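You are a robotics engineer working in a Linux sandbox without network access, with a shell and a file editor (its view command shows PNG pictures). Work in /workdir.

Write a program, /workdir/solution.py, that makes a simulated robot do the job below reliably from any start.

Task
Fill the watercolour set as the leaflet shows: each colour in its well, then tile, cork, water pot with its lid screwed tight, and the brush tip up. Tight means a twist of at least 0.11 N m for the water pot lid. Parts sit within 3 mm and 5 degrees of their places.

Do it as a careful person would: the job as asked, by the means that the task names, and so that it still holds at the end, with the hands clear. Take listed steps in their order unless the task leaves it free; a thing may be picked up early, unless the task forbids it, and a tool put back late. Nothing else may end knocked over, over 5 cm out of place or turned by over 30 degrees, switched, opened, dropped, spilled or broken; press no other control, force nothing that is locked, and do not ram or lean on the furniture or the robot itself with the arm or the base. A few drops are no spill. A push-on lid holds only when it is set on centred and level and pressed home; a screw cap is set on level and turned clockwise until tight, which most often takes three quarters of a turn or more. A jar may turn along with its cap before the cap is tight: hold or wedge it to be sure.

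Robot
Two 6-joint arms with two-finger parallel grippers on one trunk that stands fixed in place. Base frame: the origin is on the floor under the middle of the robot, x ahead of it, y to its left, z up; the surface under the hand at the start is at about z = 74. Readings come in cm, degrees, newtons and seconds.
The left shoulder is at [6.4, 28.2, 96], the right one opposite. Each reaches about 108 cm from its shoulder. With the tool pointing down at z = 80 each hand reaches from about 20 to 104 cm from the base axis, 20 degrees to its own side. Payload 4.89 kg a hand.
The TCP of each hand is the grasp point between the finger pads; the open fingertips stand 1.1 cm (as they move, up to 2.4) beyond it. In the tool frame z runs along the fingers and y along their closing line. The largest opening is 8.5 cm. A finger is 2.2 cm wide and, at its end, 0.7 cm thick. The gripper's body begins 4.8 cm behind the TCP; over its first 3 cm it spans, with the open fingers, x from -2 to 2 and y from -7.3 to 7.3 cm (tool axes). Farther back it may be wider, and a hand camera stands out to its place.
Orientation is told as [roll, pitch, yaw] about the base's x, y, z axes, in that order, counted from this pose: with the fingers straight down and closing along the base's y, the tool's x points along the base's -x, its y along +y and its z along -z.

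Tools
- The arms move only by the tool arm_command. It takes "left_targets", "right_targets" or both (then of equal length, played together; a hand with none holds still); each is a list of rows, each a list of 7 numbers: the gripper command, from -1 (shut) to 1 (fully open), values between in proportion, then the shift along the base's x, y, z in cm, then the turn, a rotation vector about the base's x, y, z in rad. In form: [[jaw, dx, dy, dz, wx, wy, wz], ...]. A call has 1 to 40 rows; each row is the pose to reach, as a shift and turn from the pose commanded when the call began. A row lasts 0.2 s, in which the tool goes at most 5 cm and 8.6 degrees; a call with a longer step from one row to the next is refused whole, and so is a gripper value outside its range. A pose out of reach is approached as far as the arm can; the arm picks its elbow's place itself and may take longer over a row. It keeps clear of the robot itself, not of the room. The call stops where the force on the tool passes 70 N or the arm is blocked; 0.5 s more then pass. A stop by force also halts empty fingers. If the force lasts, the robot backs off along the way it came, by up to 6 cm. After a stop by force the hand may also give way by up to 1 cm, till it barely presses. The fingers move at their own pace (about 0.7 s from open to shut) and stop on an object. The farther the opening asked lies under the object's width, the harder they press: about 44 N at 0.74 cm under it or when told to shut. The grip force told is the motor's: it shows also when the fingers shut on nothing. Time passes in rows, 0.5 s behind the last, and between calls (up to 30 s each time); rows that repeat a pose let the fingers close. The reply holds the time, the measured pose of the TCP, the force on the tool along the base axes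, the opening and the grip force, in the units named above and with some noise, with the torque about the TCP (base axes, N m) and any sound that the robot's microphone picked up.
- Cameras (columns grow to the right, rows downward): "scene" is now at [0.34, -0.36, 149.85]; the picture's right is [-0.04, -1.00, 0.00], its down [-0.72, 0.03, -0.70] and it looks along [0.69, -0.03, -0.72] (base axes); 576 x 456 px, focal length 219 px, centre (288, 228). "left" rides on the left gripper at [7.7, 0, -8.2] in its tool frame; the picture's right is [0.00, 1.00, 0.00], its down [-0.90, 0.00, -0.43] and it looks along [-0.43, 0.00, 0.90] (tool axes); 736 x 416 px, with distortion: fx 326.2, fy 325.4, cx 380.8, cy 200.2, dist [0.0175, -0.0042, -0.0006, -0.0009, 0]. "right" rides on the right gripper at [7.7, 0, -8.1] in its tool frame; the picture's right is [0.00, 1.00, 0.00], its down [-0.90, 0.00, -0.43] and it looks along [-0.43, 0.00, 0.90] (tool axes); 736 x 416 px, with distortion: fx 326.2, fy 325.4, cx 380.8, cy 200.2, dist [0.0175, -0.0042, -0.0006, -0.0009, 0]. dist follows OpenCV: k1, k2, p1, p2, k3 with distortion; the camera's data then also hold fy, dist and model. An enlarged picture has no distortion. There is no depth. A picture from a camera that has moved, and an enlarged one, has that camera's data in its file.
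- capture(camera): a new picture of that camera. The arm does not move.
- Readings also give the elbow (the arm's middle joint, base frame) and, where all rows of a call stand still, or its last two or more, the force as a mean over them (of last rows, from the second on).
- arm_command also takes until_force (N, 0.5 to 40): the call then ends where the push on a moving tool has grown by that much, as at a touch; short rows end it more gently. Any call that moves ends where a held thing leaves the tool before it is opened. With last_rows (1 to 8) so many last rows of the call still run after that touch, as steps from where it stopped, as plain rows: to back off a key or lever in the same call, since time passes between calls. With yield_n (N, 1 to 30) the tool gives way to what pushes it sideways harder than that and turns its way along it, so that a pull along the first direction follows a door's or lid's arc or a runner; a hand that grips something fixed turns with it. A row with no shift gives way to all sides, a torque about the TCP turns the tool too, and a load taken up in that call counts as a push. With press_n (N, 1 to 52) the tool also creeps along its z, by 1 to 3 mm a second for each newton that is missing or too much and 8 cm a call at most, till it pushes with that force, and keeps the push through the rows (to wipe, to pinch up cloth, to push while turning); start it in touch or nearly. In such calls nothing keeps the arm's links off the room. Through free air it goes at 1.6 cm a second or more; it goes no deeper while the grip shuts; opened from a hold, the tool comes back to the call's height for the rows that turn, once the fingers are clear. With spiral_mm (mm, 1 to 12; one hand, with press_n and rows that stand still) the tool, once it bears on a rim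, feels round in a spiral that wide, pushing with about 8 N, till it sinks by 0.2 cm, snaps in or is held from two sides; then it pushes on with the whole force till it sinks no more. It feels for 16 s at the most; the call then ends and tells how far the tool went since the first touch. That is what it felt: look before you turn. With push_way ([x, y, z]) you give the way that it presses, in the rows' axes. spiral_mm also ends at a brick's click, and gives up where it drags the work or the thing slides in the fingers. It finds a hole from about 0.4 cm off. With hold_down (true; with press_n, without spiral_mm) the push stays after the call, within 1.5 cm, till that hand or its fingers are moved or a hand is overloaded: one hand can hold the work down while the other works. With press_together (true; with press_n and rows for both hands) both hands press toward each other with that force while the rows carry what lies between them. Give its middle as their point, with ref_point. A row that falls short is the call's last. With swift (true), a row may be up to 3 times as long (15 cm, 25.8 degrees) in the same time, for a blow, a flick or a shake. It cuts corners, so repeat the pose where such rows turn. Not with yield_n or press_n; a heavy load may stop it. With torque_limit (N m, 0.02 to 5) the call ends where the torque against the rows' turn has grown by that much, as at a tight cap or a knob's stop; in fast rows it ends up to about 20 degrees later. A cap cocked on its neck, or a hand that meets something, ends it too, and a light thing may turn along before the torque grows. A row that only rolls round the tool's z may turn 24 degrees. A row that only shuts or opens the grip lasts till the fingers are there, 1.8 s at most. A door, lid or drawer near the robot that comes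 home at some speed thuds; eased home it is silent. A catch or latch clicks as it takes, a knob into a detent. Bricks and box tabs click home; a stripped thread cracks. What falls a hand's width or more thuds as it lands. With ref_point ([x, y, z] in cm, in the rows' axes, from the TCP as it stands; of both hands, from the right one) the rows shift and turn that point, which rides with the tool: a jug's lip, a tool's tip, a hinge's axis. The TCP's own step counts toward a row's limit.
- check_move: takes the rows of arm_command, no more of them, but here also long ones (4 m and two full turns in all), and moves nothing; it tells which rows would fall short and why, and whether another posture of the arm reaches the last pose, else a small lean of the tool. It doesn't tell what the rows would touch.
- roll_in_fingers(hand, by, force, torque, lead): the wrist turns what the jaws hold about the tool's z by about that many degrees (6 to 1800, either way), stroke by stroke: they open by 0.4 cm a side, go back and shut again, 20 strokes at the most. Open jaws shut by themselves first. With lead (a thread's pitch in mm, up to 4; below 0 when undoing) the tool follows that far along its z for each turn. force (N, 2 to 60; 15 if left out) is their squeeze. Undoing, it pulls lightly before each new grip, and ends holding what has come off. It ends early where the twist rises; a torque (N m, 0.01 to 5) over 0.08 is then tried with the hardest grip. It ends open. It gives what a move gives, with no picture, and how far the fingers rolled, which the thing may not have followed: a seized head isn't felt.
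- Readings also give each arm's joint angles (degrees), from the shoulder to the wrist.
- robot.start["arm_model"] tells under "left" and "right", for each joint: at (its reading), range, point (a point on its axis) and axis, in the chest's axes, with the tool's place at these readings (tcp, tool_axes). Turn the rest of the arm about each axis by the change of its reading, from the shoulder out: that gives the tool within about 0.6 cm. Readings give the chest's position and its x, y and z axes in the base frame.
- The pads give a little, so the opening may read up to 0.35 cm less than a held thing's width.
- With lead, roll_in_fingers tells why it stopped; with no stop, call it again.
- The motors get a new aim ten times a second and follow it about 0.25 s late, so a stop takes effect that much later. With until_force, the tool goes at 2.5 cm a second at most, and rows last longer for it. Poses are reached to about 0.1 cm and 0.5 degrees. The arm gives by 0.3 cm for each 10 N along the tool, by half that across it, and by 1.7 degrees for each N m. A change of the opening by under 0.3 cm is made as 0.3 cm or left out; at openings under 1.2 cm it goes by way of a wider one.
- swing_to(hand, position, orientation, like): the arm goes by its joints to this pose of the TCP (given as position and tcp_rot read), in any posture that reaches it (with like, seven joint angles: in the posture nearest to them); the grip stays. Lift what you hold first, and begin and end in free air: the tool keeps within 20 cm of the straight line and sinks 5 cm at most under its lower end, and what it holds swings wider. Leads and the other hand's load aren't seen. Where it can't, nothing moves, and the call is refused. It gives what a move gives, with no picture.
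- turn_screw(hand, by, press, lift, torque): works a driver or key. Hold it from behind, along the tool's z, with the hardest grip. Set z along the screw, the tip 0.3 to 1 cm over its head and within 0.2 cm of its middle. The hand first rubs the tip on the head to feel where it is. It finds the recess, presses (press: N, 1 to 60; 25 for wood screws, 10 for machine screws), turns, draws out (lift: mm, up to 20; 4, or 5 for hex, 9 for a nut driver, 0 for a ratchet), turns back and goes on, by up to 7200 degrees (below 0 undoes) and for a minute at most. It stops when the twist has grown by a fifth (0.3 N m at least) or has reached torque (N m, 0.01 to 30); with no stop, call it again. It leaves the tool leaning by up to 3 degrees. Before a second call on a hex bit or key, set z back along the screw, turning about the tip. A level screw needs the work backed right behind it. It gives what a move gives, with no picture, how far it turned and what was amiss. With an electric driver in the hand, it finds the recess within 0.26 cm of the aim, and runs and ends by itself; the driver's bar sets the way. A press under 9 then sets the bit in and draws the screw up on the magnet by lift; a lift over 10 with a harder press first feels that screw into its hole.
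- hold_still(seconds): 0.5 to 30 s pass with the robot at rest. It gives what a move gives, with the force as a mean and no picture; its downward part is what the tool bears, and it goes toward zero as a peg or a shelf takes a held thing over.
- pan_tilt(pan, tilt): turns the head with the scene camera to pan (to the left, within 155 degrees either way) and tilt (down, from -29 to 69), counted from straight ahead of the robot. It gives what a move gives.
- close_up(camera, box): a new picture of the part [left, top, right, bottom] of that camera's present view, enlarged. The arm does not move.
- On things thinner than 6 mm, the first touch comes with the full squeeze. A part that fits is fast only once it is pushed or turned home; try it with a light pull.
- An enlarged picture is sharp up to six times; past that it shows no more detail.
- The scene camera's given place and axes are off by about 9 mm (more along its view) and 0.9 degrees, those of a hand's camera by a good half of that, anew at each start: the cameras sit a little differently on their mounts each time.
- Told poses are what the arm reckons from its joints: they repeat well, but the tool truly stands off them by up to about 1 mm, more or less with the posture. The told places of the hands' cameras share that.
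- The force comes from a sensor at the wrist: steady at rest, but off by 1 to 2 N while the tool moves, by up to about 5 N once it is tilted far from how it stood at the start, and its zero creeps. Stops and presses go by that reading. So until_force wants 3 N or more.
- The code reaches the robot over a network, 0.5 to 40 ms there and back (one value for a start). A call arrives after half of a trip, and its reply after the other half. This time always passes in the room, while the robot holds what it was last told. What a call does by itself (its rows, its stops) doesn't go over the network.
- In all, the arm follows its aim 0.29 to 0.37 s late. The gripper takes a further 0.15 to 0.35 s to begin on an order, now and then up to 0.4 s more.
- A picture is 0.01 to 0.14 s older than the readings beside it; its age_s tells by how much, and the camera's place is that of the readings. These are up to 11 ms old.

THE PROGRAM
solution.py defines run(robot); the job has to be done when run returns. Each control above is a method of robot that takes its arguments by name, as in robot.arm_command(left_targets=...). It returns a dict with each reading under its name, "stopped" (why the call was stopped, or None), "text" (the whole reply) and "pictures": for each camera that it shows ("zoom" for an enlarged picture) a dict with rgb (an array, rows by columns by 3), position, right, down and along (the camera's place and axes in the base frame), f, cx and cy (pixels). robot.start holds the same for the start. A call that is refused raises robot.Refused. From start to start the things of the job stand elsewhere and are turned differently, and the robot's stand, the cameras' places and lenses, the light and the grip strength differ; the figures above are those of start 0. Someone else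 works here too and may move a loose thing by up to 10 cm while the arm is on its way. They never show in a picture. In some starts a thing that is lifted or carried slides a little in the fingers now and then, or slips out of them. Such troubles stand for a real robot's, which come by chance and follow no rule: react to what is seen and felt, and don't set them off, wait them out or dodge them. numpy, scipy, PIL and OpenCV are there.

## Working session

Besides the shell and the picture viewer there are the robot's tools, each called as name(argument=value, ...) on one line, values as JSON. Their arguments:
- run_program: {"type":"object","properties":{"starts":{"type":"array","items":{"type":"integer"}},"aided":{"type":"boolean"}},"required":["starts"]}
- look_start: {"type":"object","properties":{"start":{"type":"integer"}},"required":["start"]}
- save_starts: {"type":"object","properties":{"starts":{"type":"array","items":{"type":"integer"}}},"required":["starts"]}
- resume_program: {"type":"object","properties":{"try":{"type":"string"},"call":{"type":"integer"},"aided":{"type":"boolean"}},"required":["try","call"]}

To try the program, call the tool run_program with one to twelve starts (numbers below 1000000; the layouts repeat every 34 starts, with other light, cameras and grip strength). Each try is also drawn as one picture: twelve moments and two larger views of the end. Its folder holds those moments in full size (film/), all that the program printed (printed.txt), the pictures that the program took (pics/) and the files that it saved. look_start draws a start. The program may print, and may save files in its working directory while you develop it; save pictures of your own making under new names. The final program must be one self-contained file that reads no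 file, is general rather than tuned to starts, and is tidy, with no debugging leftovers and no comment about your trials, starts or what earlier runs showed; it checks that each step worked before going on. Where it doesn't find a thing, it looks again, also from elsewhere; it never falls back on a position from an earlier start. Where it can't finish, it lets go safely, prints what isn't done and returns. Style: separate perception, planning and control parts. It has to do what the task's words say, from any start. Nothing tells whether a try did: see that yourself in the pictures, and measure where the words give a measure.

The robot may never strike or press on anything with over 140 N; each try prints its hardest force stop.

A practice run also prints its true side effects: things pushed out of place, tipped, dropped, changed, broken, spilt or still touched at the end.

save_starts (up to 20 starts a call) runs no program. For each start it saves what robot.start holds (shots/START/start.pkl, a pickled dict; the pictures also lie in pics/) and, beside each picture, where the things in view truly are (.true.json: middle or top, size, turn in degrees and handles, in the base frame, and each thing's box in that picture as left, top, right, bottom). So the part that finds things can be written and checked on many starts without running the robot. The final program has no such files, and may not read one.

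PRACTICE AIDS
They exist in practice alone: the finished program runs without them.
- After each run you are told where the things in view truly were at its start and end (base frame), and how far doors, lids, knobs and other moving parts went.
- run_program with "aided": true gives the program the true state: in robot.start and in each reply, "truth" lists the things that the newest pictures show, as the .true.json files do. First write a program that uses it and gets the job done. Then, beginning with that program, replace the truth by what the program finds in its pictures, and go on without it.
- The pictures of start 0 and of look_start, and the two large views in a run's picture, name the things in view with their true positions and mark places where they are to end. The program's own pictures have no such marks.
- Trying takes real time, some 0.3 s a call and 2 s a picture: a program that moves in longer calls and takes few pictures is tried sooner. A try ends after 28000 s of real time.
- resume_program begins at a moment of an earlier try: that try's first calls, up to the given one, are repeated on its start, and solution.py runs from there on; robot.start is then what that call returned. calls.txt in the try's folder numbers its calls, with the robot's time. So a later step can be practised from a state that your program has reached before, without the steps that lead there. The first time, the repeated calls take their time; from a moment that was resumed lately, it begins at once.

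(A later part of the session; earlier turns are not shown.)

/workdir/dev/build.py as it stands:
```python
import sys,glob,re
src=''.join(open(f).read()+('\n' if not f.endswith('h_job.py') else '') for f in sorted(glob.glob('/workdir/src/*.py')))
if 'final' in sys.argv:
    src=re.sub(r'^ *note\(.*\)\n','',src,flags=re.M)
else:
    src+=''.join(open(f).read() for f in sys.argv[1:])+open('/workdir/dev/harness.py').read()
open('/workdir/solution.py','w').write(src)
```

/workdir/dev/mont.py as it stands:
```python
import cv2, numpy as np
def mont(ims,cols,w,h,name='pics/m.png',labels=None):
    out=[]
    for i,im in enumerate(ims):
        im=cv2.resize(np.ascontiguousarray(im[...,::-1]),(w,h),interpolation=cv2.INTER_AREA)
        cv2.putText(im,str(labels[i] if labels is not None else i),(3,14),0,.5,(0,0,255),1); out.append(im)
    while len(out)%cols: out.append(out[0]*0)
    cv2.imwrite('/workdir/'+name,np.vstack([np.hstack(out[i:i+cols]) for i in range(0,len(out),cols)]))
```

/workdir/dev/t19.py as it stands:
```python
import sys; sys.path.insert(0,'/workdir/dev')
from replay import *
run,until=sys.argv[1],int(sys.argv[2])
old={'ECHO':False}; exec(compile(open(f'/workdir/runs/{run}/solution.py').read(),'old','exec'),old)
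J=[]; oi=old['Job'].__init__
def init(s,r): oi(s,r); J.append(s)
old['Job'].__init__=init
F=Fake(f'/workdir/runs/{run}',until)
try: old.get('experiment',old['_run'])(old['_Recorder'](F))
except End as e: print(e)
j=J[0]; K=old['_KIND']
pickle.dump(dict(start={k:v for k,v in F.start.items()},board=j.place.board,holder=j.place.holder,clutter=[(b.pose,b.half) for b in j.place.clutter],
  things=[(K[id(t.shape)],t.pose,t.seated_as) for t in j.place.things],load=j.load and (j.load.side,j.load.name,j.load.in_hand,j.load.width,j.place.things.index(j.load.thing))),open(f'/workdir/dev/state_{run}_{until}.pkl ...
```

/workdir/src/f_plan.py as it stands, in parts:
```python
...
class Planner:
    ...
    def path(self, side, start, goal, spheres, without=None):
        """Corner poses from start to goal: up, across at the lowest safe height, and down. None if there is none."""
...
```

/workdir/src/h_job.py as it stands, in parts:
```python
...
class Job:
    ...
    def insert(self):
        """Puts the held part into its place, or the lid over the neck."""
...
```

View /workdir/pics/ends_029.png

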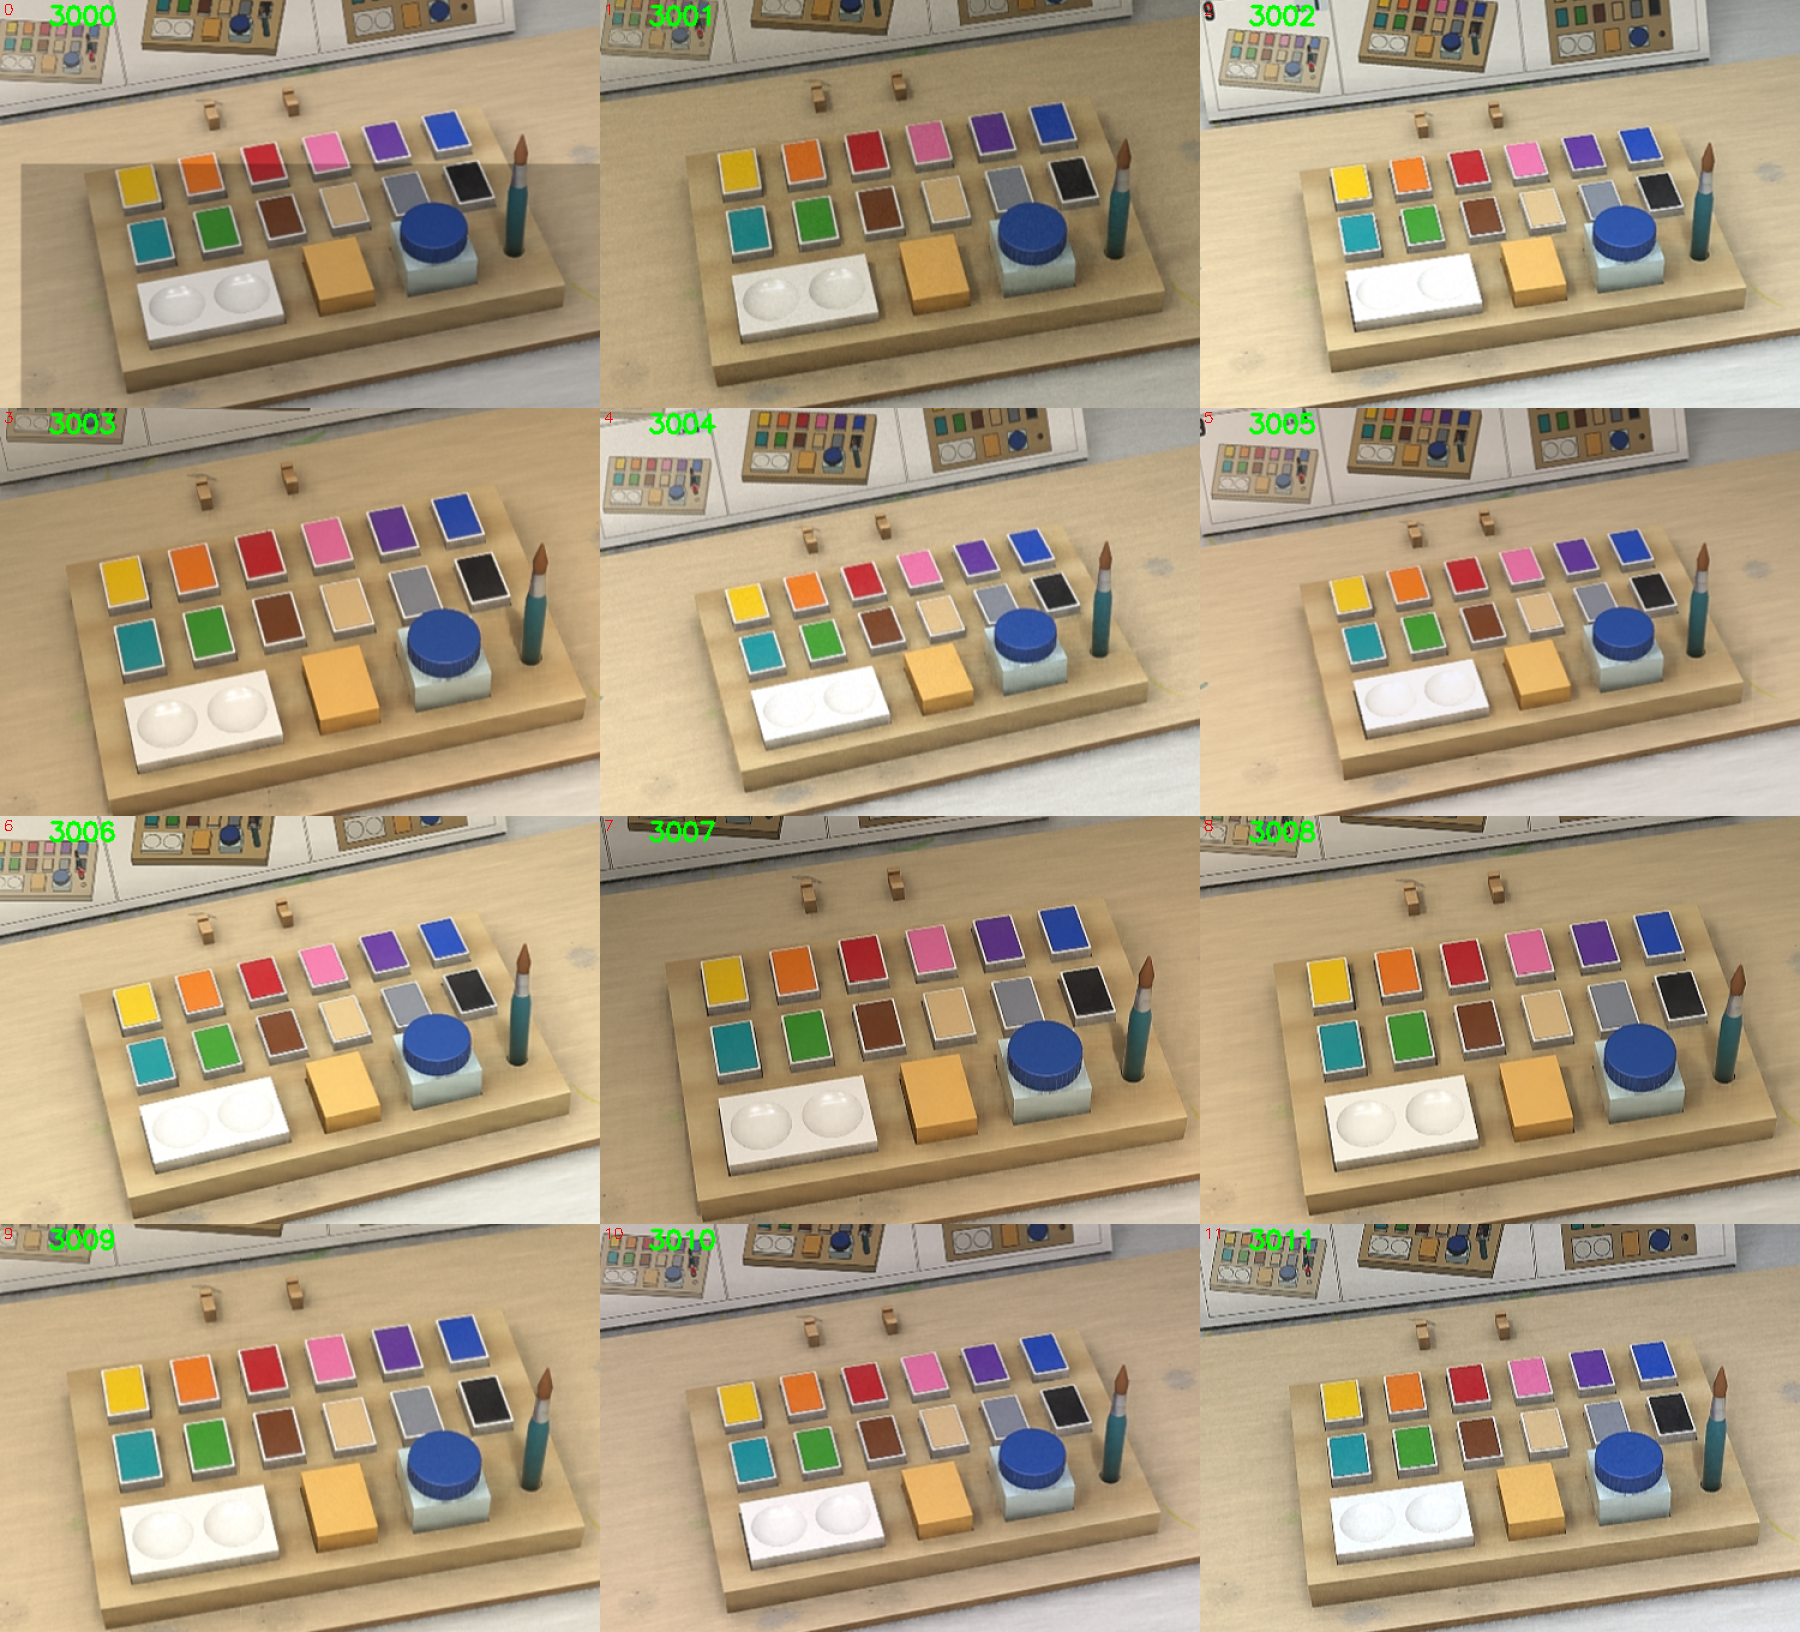

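```bash
cd /workdir && cat runs/029_start3011/printed.txt; sed -n 1,400p runs/029_start3011/calls.txt | cut -c1-170 | sed -n 60,215p; cat dev/replay.py | head -60
```

```text
pink: the part doesn't go into its place; looking again
pink: there is no room to set the part down
brush: the part doesn't sit in its place; looking again
The set is filled.
60 111.8 s arm_command
61 113.2 s arm_command
62 117.2 s arm_command
63 117.2 s capture
64 121.5 s arm_command
65 123.2 s arm_command
66 124.9 s arm_command
67 124.9 s capture
68 128.7 s arm_command
69 128.7 s close_up
70 131.4 s arm_command
71 131.4 s close_up
72 133.6 s arm_command
73 133.6 s close_up
74 136.7 s arm_command
75 138.6 s arm_command
76 140.1 s arm_command
77 145.0 s arm_command
78 145.0 s capture
79 149.1 s arm_command
80 150.8 s arm_command
81 152.4 s arm_command
82 152.5 s capture
83 157.5 s arm_command
84 162.0 s arm_command
85 162.0 s close_up
86 164.5 s arm_command
87 164.5 s close_up
88 167.0 s arm_command
89 167.0 s close_up
90 170.2 s arm_command
91 172.7 s arm_command
92 174.2 s arm_command
93 179.3 s arm_command
94 179.3 s capture
95 183.7 s arm_command
96 185.4 s arm_command
97 187.1 s arm_command
98 187.1 s capture
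99 189.6 s arm_command
100 189.6 s close_up
101 191.8 s arm_command
102 191.8 s close_up
103 194.3 s arm_command
104 194.3 s close_up
105 197.2 s arm_command
106 199.8 s arm_command
107 201.3 s arm_command
108 204.6 s arm_command
109 204.6 s capture
110 209.1 s arm_command
111 210.8 s arm_command
112 212.4 s arm_command
113 212.4 s capture
114 215.6 s arm_command
115 215.6 s close_up
116 217.9 s arm_command
117 217.9 s close_up
118 219.8 s arm_command
119 219.8 s close_up
120 223.0 s arm_command
121 225.6 s arm_command
122 227.0 s arm_command
123 231.3 s arm_command
124 231.3 s capture
125 233.1 s arm_command
126 233.1 s capture
127 234.8 s arm_command
128 234.8 s capture
129 236.4 s arm_command
130 240.1 s arm_command
131 257.1 s arm_command
132 258.6 s arm_command
133 260.1 s arm_command
134 260.1 s capture
135 261.6 s arm_command
136 265.2 s arm_command
137 282.1 s arm_command
138 283.6 s arm_command
139 285.1 s arm_command
140 285.1 s capture
141 286.6 s arm_command
142 290.2 s arm_command
143 307.1 s arm_command
144 308.6 s arm_command
145 310.1 s arm_command
146 312.5 s arm_command
147 314.2 s arm_command
148 315.9 s arm_command
149 317.3 s arm_command
150 322.9 s arm_command
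151 322.9 s capture
152 322.9 s close_up
153 322.9 s close_up
154 323.0 s close_up
155 323.1 s close_up
156 323.2 s close_up
157 323.2 s close_up
158 330.2 s arm_command
159 330.2 s close_up
160 333.9 s arm_command
161 333.9 s close_up
162 336.3 s arm_command
163 336.3 s close_up
164 339.5 s arm_command
165 342.1 s arm_command
166 343.5 s arm_command
167 345.2 s arm_command
168 345.2 s capture
169 349.6 s arm_command
170 351.3 s arm_command
171 353.0 s arm_command
172 353.0 s capture
173 359.1 s arm_command
174 362.7 s arm_command
175 362.7 s close_up
176 365.0 s arm_command
177 365.0 s close_up
178 367.1 s arm_command
179 367.1 s close_up
180 370.2 s arm_command
181 372.8 s arm_command
182 374.3 s arm_command
183 378.8 s arm_command
184 378.8 s capture
185 383.4 s arm_command
186 385.1 s arm_command
187 386.8 s arm_command
188 386.8 s capture
189 392.1 s arm_command
190 395.4 s arm_command
191 395.5 s close_up
192 397.8 s arm_command
193 397.8 s close_up
194 400.3 s arm_command
195 400.3 s close_up
196 403.4 s arm_command
197 405.3 s arm_command
198 406.8 s arm_command
199 410.9 s arm_command
200 410.9 s capture
201 415.4 s arm_command
202 416.8 s arm_command
203 418.5 s arm_command
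204 418.5 s capture
205 423.2 s arm_command
206 427.5 s arm_command
207 427.5 s close_up
208 429.8 s arm_command
209 429.8 s close_up
210 432.4 s arm_command
211 432.4 s close_up
212 435.3 s arm_command
213 437.2 s arm_command
214 438.7 s arm_command
215 442.0 s arm_command
"""load(run): a fake robot that replays a logged try. python dev/replay.py runs/NNN replays with the present src."""
import sys,glob,pickle,cv2,numpy as np
sys.path.insert(0,'/workdir/dev')
from mont import *
def source(ns,d='src'):
    for f in sorted(glob.glob(f'/workdir/{d}/*.py'))+['/workdir/dev/harness.py']: exec(compile(open(f).read(),f,'exec'),ns)
class End(BaseException): pass
class Fake:
    class Refused(Exception): pass
    def __init__(s,run,until=10**9):
        run=glob.glob(f'/workdir/runs/{int(run):03d}_*')[0] if str(run).isdigit() else run
        s.log=pickle.load(open(run+'/log.pkl','rb')); s.until=until
        files=sorted((f for f in glob.glob(run+'/pics/*.png') if not f.split('/')[-1].startswith('000')),key=lambda f:int(f.split('/')[-1].split('_')[0]))
        n=sum(len(c[2]['pictures']) for c in s.log['calls'] if isinstance(c[2],dict)); files=files[len(files)-n:] if len(files)>n else files
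        s.files={}
        for i,(name,kw,r) in enumerate(s.log['calls']):
            for c in (r['pictures'] if isinstance(r,dict) else ()): s.files[i,c]=files.pop(0) if files else None
        s.start=s.log['start']; s.n=0
        for c,p in s.start['pictures'].items(): p['rgb']=cv2.imread(f'{run}/pics/000_{c}.png')[...,::-1].copy()
    def reply(s,i):
        r=dict(s.log['calls'][i][2]); r['pictures']={c:dict(p,rgb=cv2.imread(s.files[i,c])[...,::-1].copy()) for c,p in r['pictures'].items()}
        return r
    def image(s,n):
        "picture of call number n (1-based)"
        return list(s.reply(n-1)['pictures'].values())[0]['rgb']
    def __getattr__(s,name):
        def call(**kw):
            if s.n>=min(s.until,len(s.log['calls'])): raise End('end')
            if s.log['calls'][s.n][0]=='hold_still' and name!='hold_still': s.n+=1
            nm,k,r=s.log['calls'][s.n]
            if nm!=name: raise End(f'diverged at {s.n+1}: {name} for {nm}')
            s.n+=1
            if isinstance(r,str): raise s.Refused(r)
            return s.reply(s.n-1)
        return call
if __name__=='__main__':
    ns={'ECHO':True}; source(ns)
    try: ns['_run'](ns['_Recorder'](Fake(sys.argv[1],int(sys.argv[2]) if len(sys.argv)>2 else 10**9)))
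    except End as e: print(e)
```

```bash
cd /workdir && ls runs/029_start3011/pics/*.png | xargs -n1 basename | tr '\n' ' '; cat dev/mont.py; cat dev/lib2.py
```

```text
000_left.png 000_right.png 000_scene.png 005_scene.png 006_zoom.png 007_zoom.png 009_scene.png 010_zoom.png 011_zoom.png 012_zoom.png 013_zoom.png 014_zoom.png 015_zoom.png 018_zoom.png 020_zoom.png 023_zoom.png 025_zoom.png 028_zoom.png 032_zoom.png 034_zoom.png 037_zoom.png 039_zoom.png 042_zoom.png 046_zoom.png 049_zoom.png 051_zoom.png 058_right.png 063_right.png 067_zoom.png 070_zoom.png 072_zoom.png 079_left.png 084_left.png 086_zoom.png 088_zoom.png 091_zoom.png 097_left.png 101_left.png 105_zoom.png 107_zoom.png 110_zoom.png 116_right.png 120_right.png 123_zoom.png 125_zoom.png 127_zoom.png 133_right.png 138_right.png 140_zoom.png 142_zoom.png 144_zoom.png 150_right.png 152_right.png 155_right.png 162_right.png 169_right.png 181_scene.png 182_zoom.png 183_zoom.png 184_zoom.png 185_zoom.png 186_zoom.png 187_zoom.png 189_zoom.png 191_zoom.png 193_zoom.png 199_right.png 203_right.png 207_zoom.png 209_zoom.png 211_zoom.png 216_left.png 221_left.png 224_zoom.png 226_zoom.png 228_zoom.png 234_right.png 238_right.png 242_zoom.png 244_zoom.png 246_zoom.png 251_left.png 255_left.png 259_zoom.png 261_zoom.png 263_zoom.png 268_right.png 273_right.png 275_zoom.png 277_zoom.png 279_zoom.png 284_right.png 289_right.png 291_zoom.png 293_zoom.png 295_zoom.png 300_right.png 305_right.png 308_zoom.png 310_zoom.png 312_zoom.png 317_left.png 322_left.png 325_zoom.png 327_zoom.png 329_zoom.png 334_right.png 339_right.png 341_zoom.png 343_zoom.png 345_zoom.png 350_right.png 355_right.png 357_zoom.png 359_zoom.png 361_zoom.png 367_right.png 393_right.png 395_zoom.png 397_zoom.png 399_zoom.png 405_right.png 409_right.png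 412_scene.png 413_zoom.png 414_zoom.png 415_zoom.png 416_zoom.png 417_zoom.png 418_zoom.png 420_zoom.png 422_zoom.png 424_scene.png 425_zoom.png 426_zoom.png 427_zoom.png 428_zoom.png 429_zoom.png 430_zoom.png import cv2, numpy as np
def mont(ims,cols,w,h,name='pics/m.png',labels=None):
    out=[]
    for i,im in enumerate(ims):
        im=cv2.resize(np.ascontiguousarray(im[...,::-1]),(w,h),interpolation=cv2.INTER_AREA)
        cv2.putText(im,str(labels[i] if labels is not None else i),(3,14),0,.5,(0,0,255),1); out.append(im)
    while len(out)%cols: out.append(out[0]*0)
    cv2.imwrite('/workdir/'+name,np.vstack([np.hstack(out[i:i+cols]) for i in range(0,len(out),cols)]))
import sys; sys.path.insert(0,'/workdir/dev')
from replay import *
ns={'ECHO':False}; source(ns)
globals().update({k:v for k,v in ns.items() if k not in('print','run','__name__')})
fmt=ns['_fmt']
def mkview(d):
    v=View.__new__(View); v.__dict__.update(d); v.image=d['image'].astype(np.float32)/255; v.blurs={}; v.screens=[Box(*b) for b in d['screens']]; return v
def draw(v,shape,pose,screens=(),k=3,half=(110,110)):
    im=cv2.resize((255*np.clip(v.image*1.3,0,1)).astype(np.uint8),None,fx=k,fy=k,interpolation=cv2.INTER_CUBIC)
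    pts=v.project(v.edges_of(shape,pose,screens).points)
    for p in pts: cv2.circle(im,(int((p[0]+.5)*k),int((p[1]+.5)*k)),1,(0,255,0),-1)
    c=(pts.max(0)+pts.min(0))/2 if len(pts) else v.size/2
    return cv2.getRectSubPix(im,(2*half[0]*k,2*half[1]*k),(float(c[0]*k),float(c[1]*k)))
def state(run,until):
    "planner, load from dev/t19.py's dump"
    S=pickle.load(open(f'/workdir/dev/state_{run}_{until}.pkl','rb'))
    K=dict(pan=PAN,tile=TILE,cork=CORK,pot=POT,lid=LID,brush=BRUSH)
    class R: start=S['start']
    rig=Rig(R); p=Workplace(S['board'],S['holder']); p.clutter=[Box(*b) for b in S['clutter']]
    for k,pose,s in S['things']:
        t=Thing(K[k],pose,1); t.seated_as=s; p.things.append(t)
    l=S['load']; l=l and Load(l[0],p.things[l[4]],l[1],l[2],l[3],l[3])
    return Planner(rig.linkages,rig.cameras,p),l
```

```bash
cd /workdir && python3 - <<'EOF'
import sys; sys.path.insert(0,'dev')
from mont import *
d='runs/029_start3011/pics/'
fs=['144_zoom','150_right','152_right','155_right','162_right','169_right','193_zoom','199_right','203_right','405_right','409_right','420_zoom']
mont([cv2.imread(d+f+'.png')[...,::-1] for f in fs],3,662,374,labels=fs)
EOF
```

```text
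(no output)
```

View /workdir/pics/m.png

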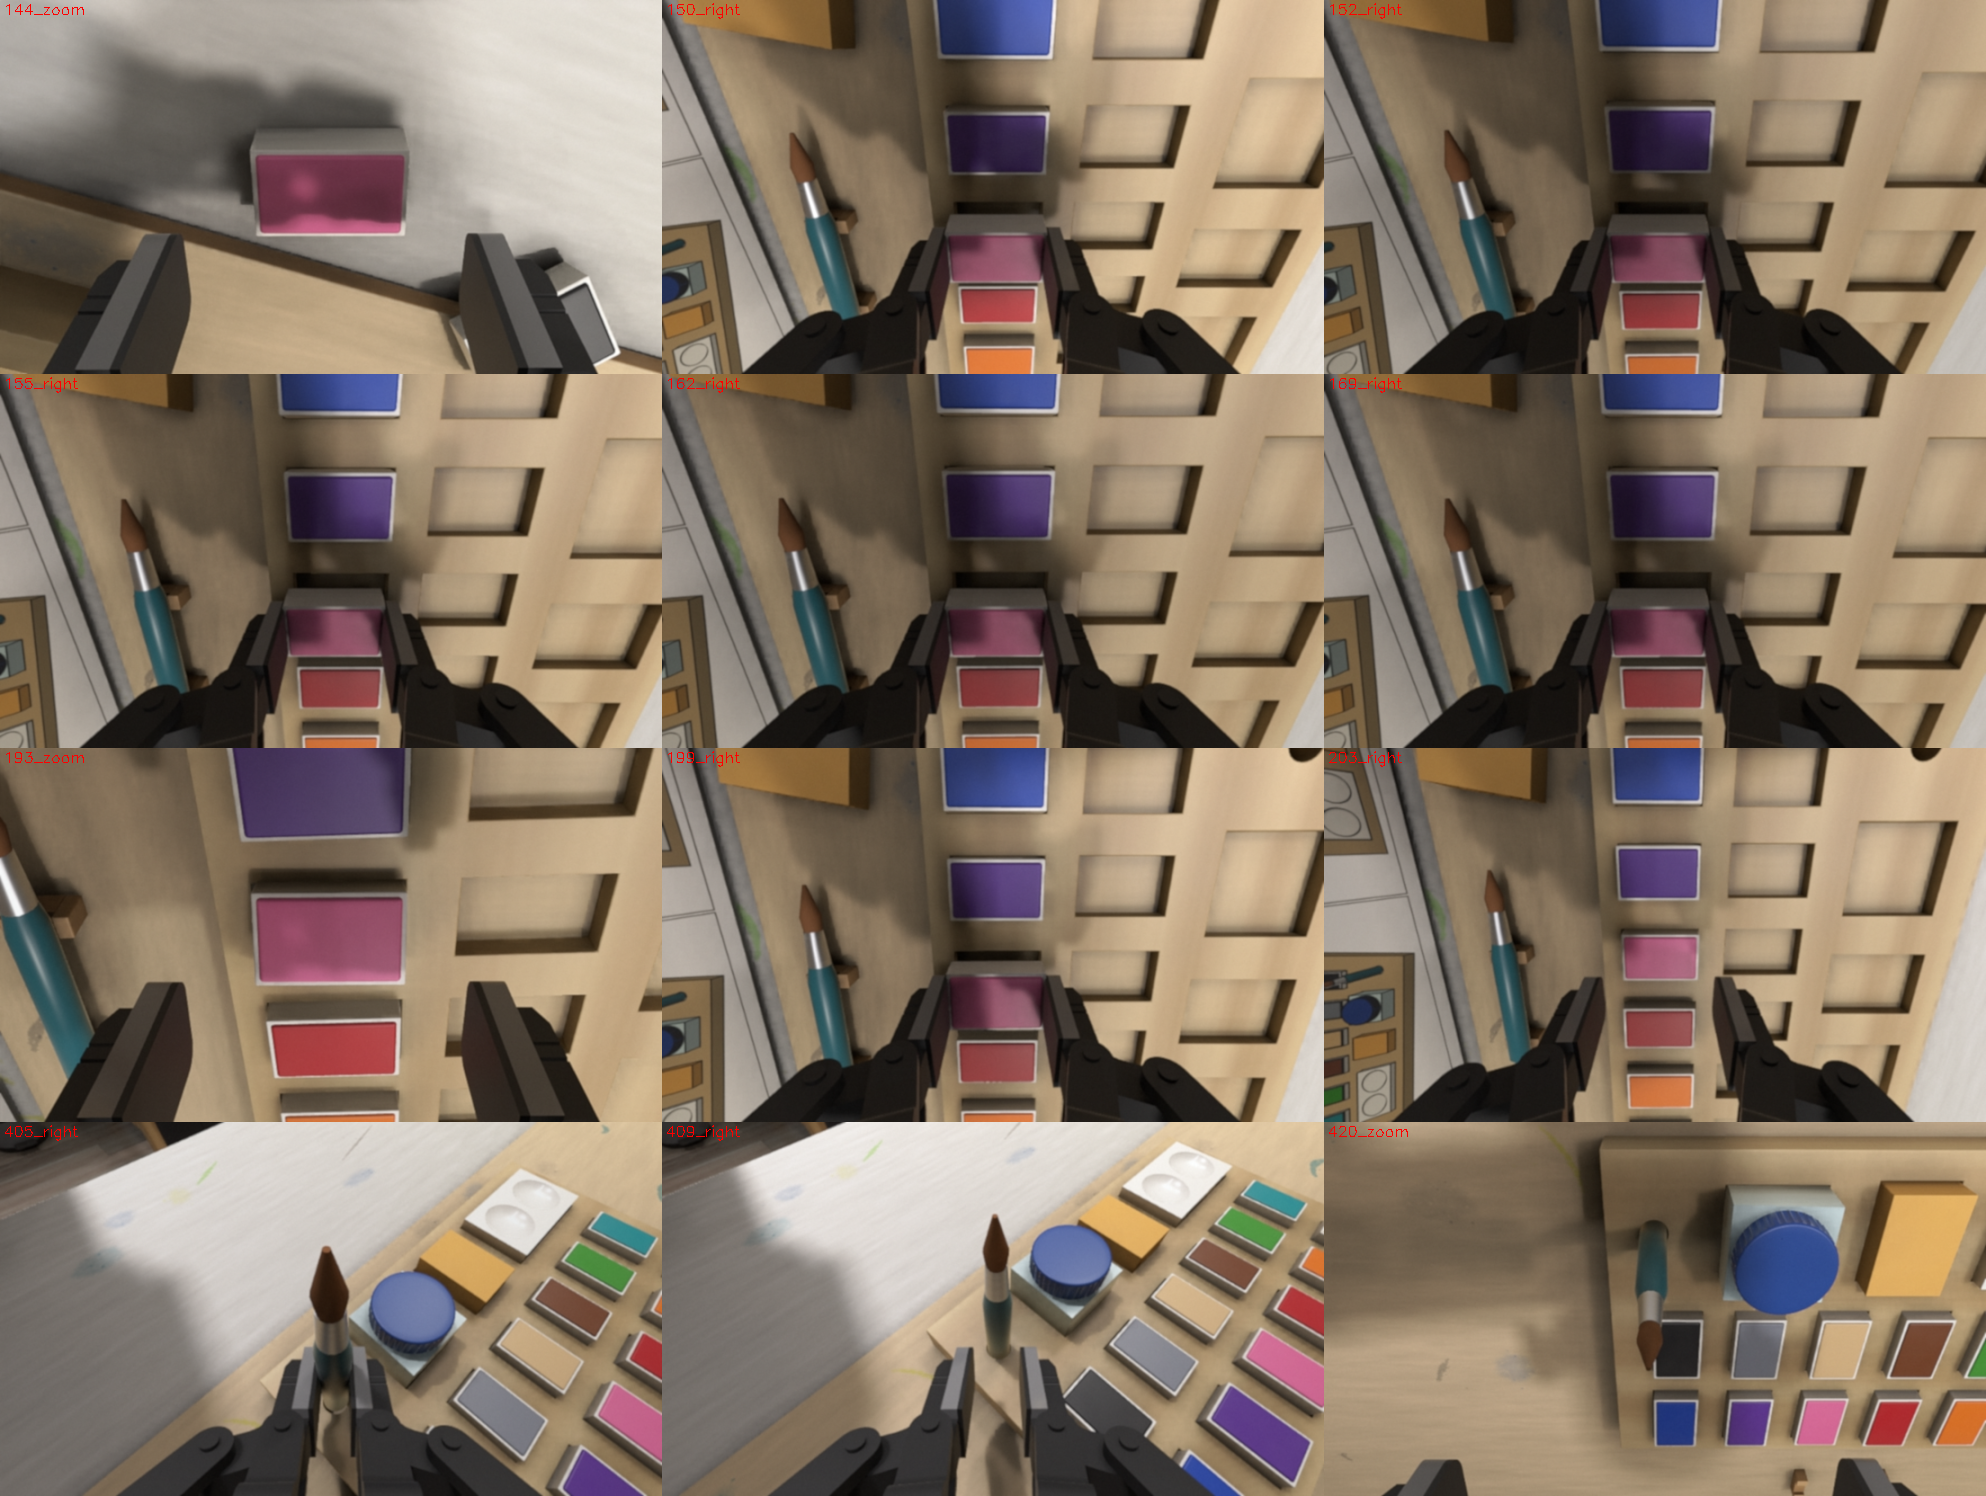

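```bash
cd /workdir && python3 dev/build.py
```

```text
(no output)
```

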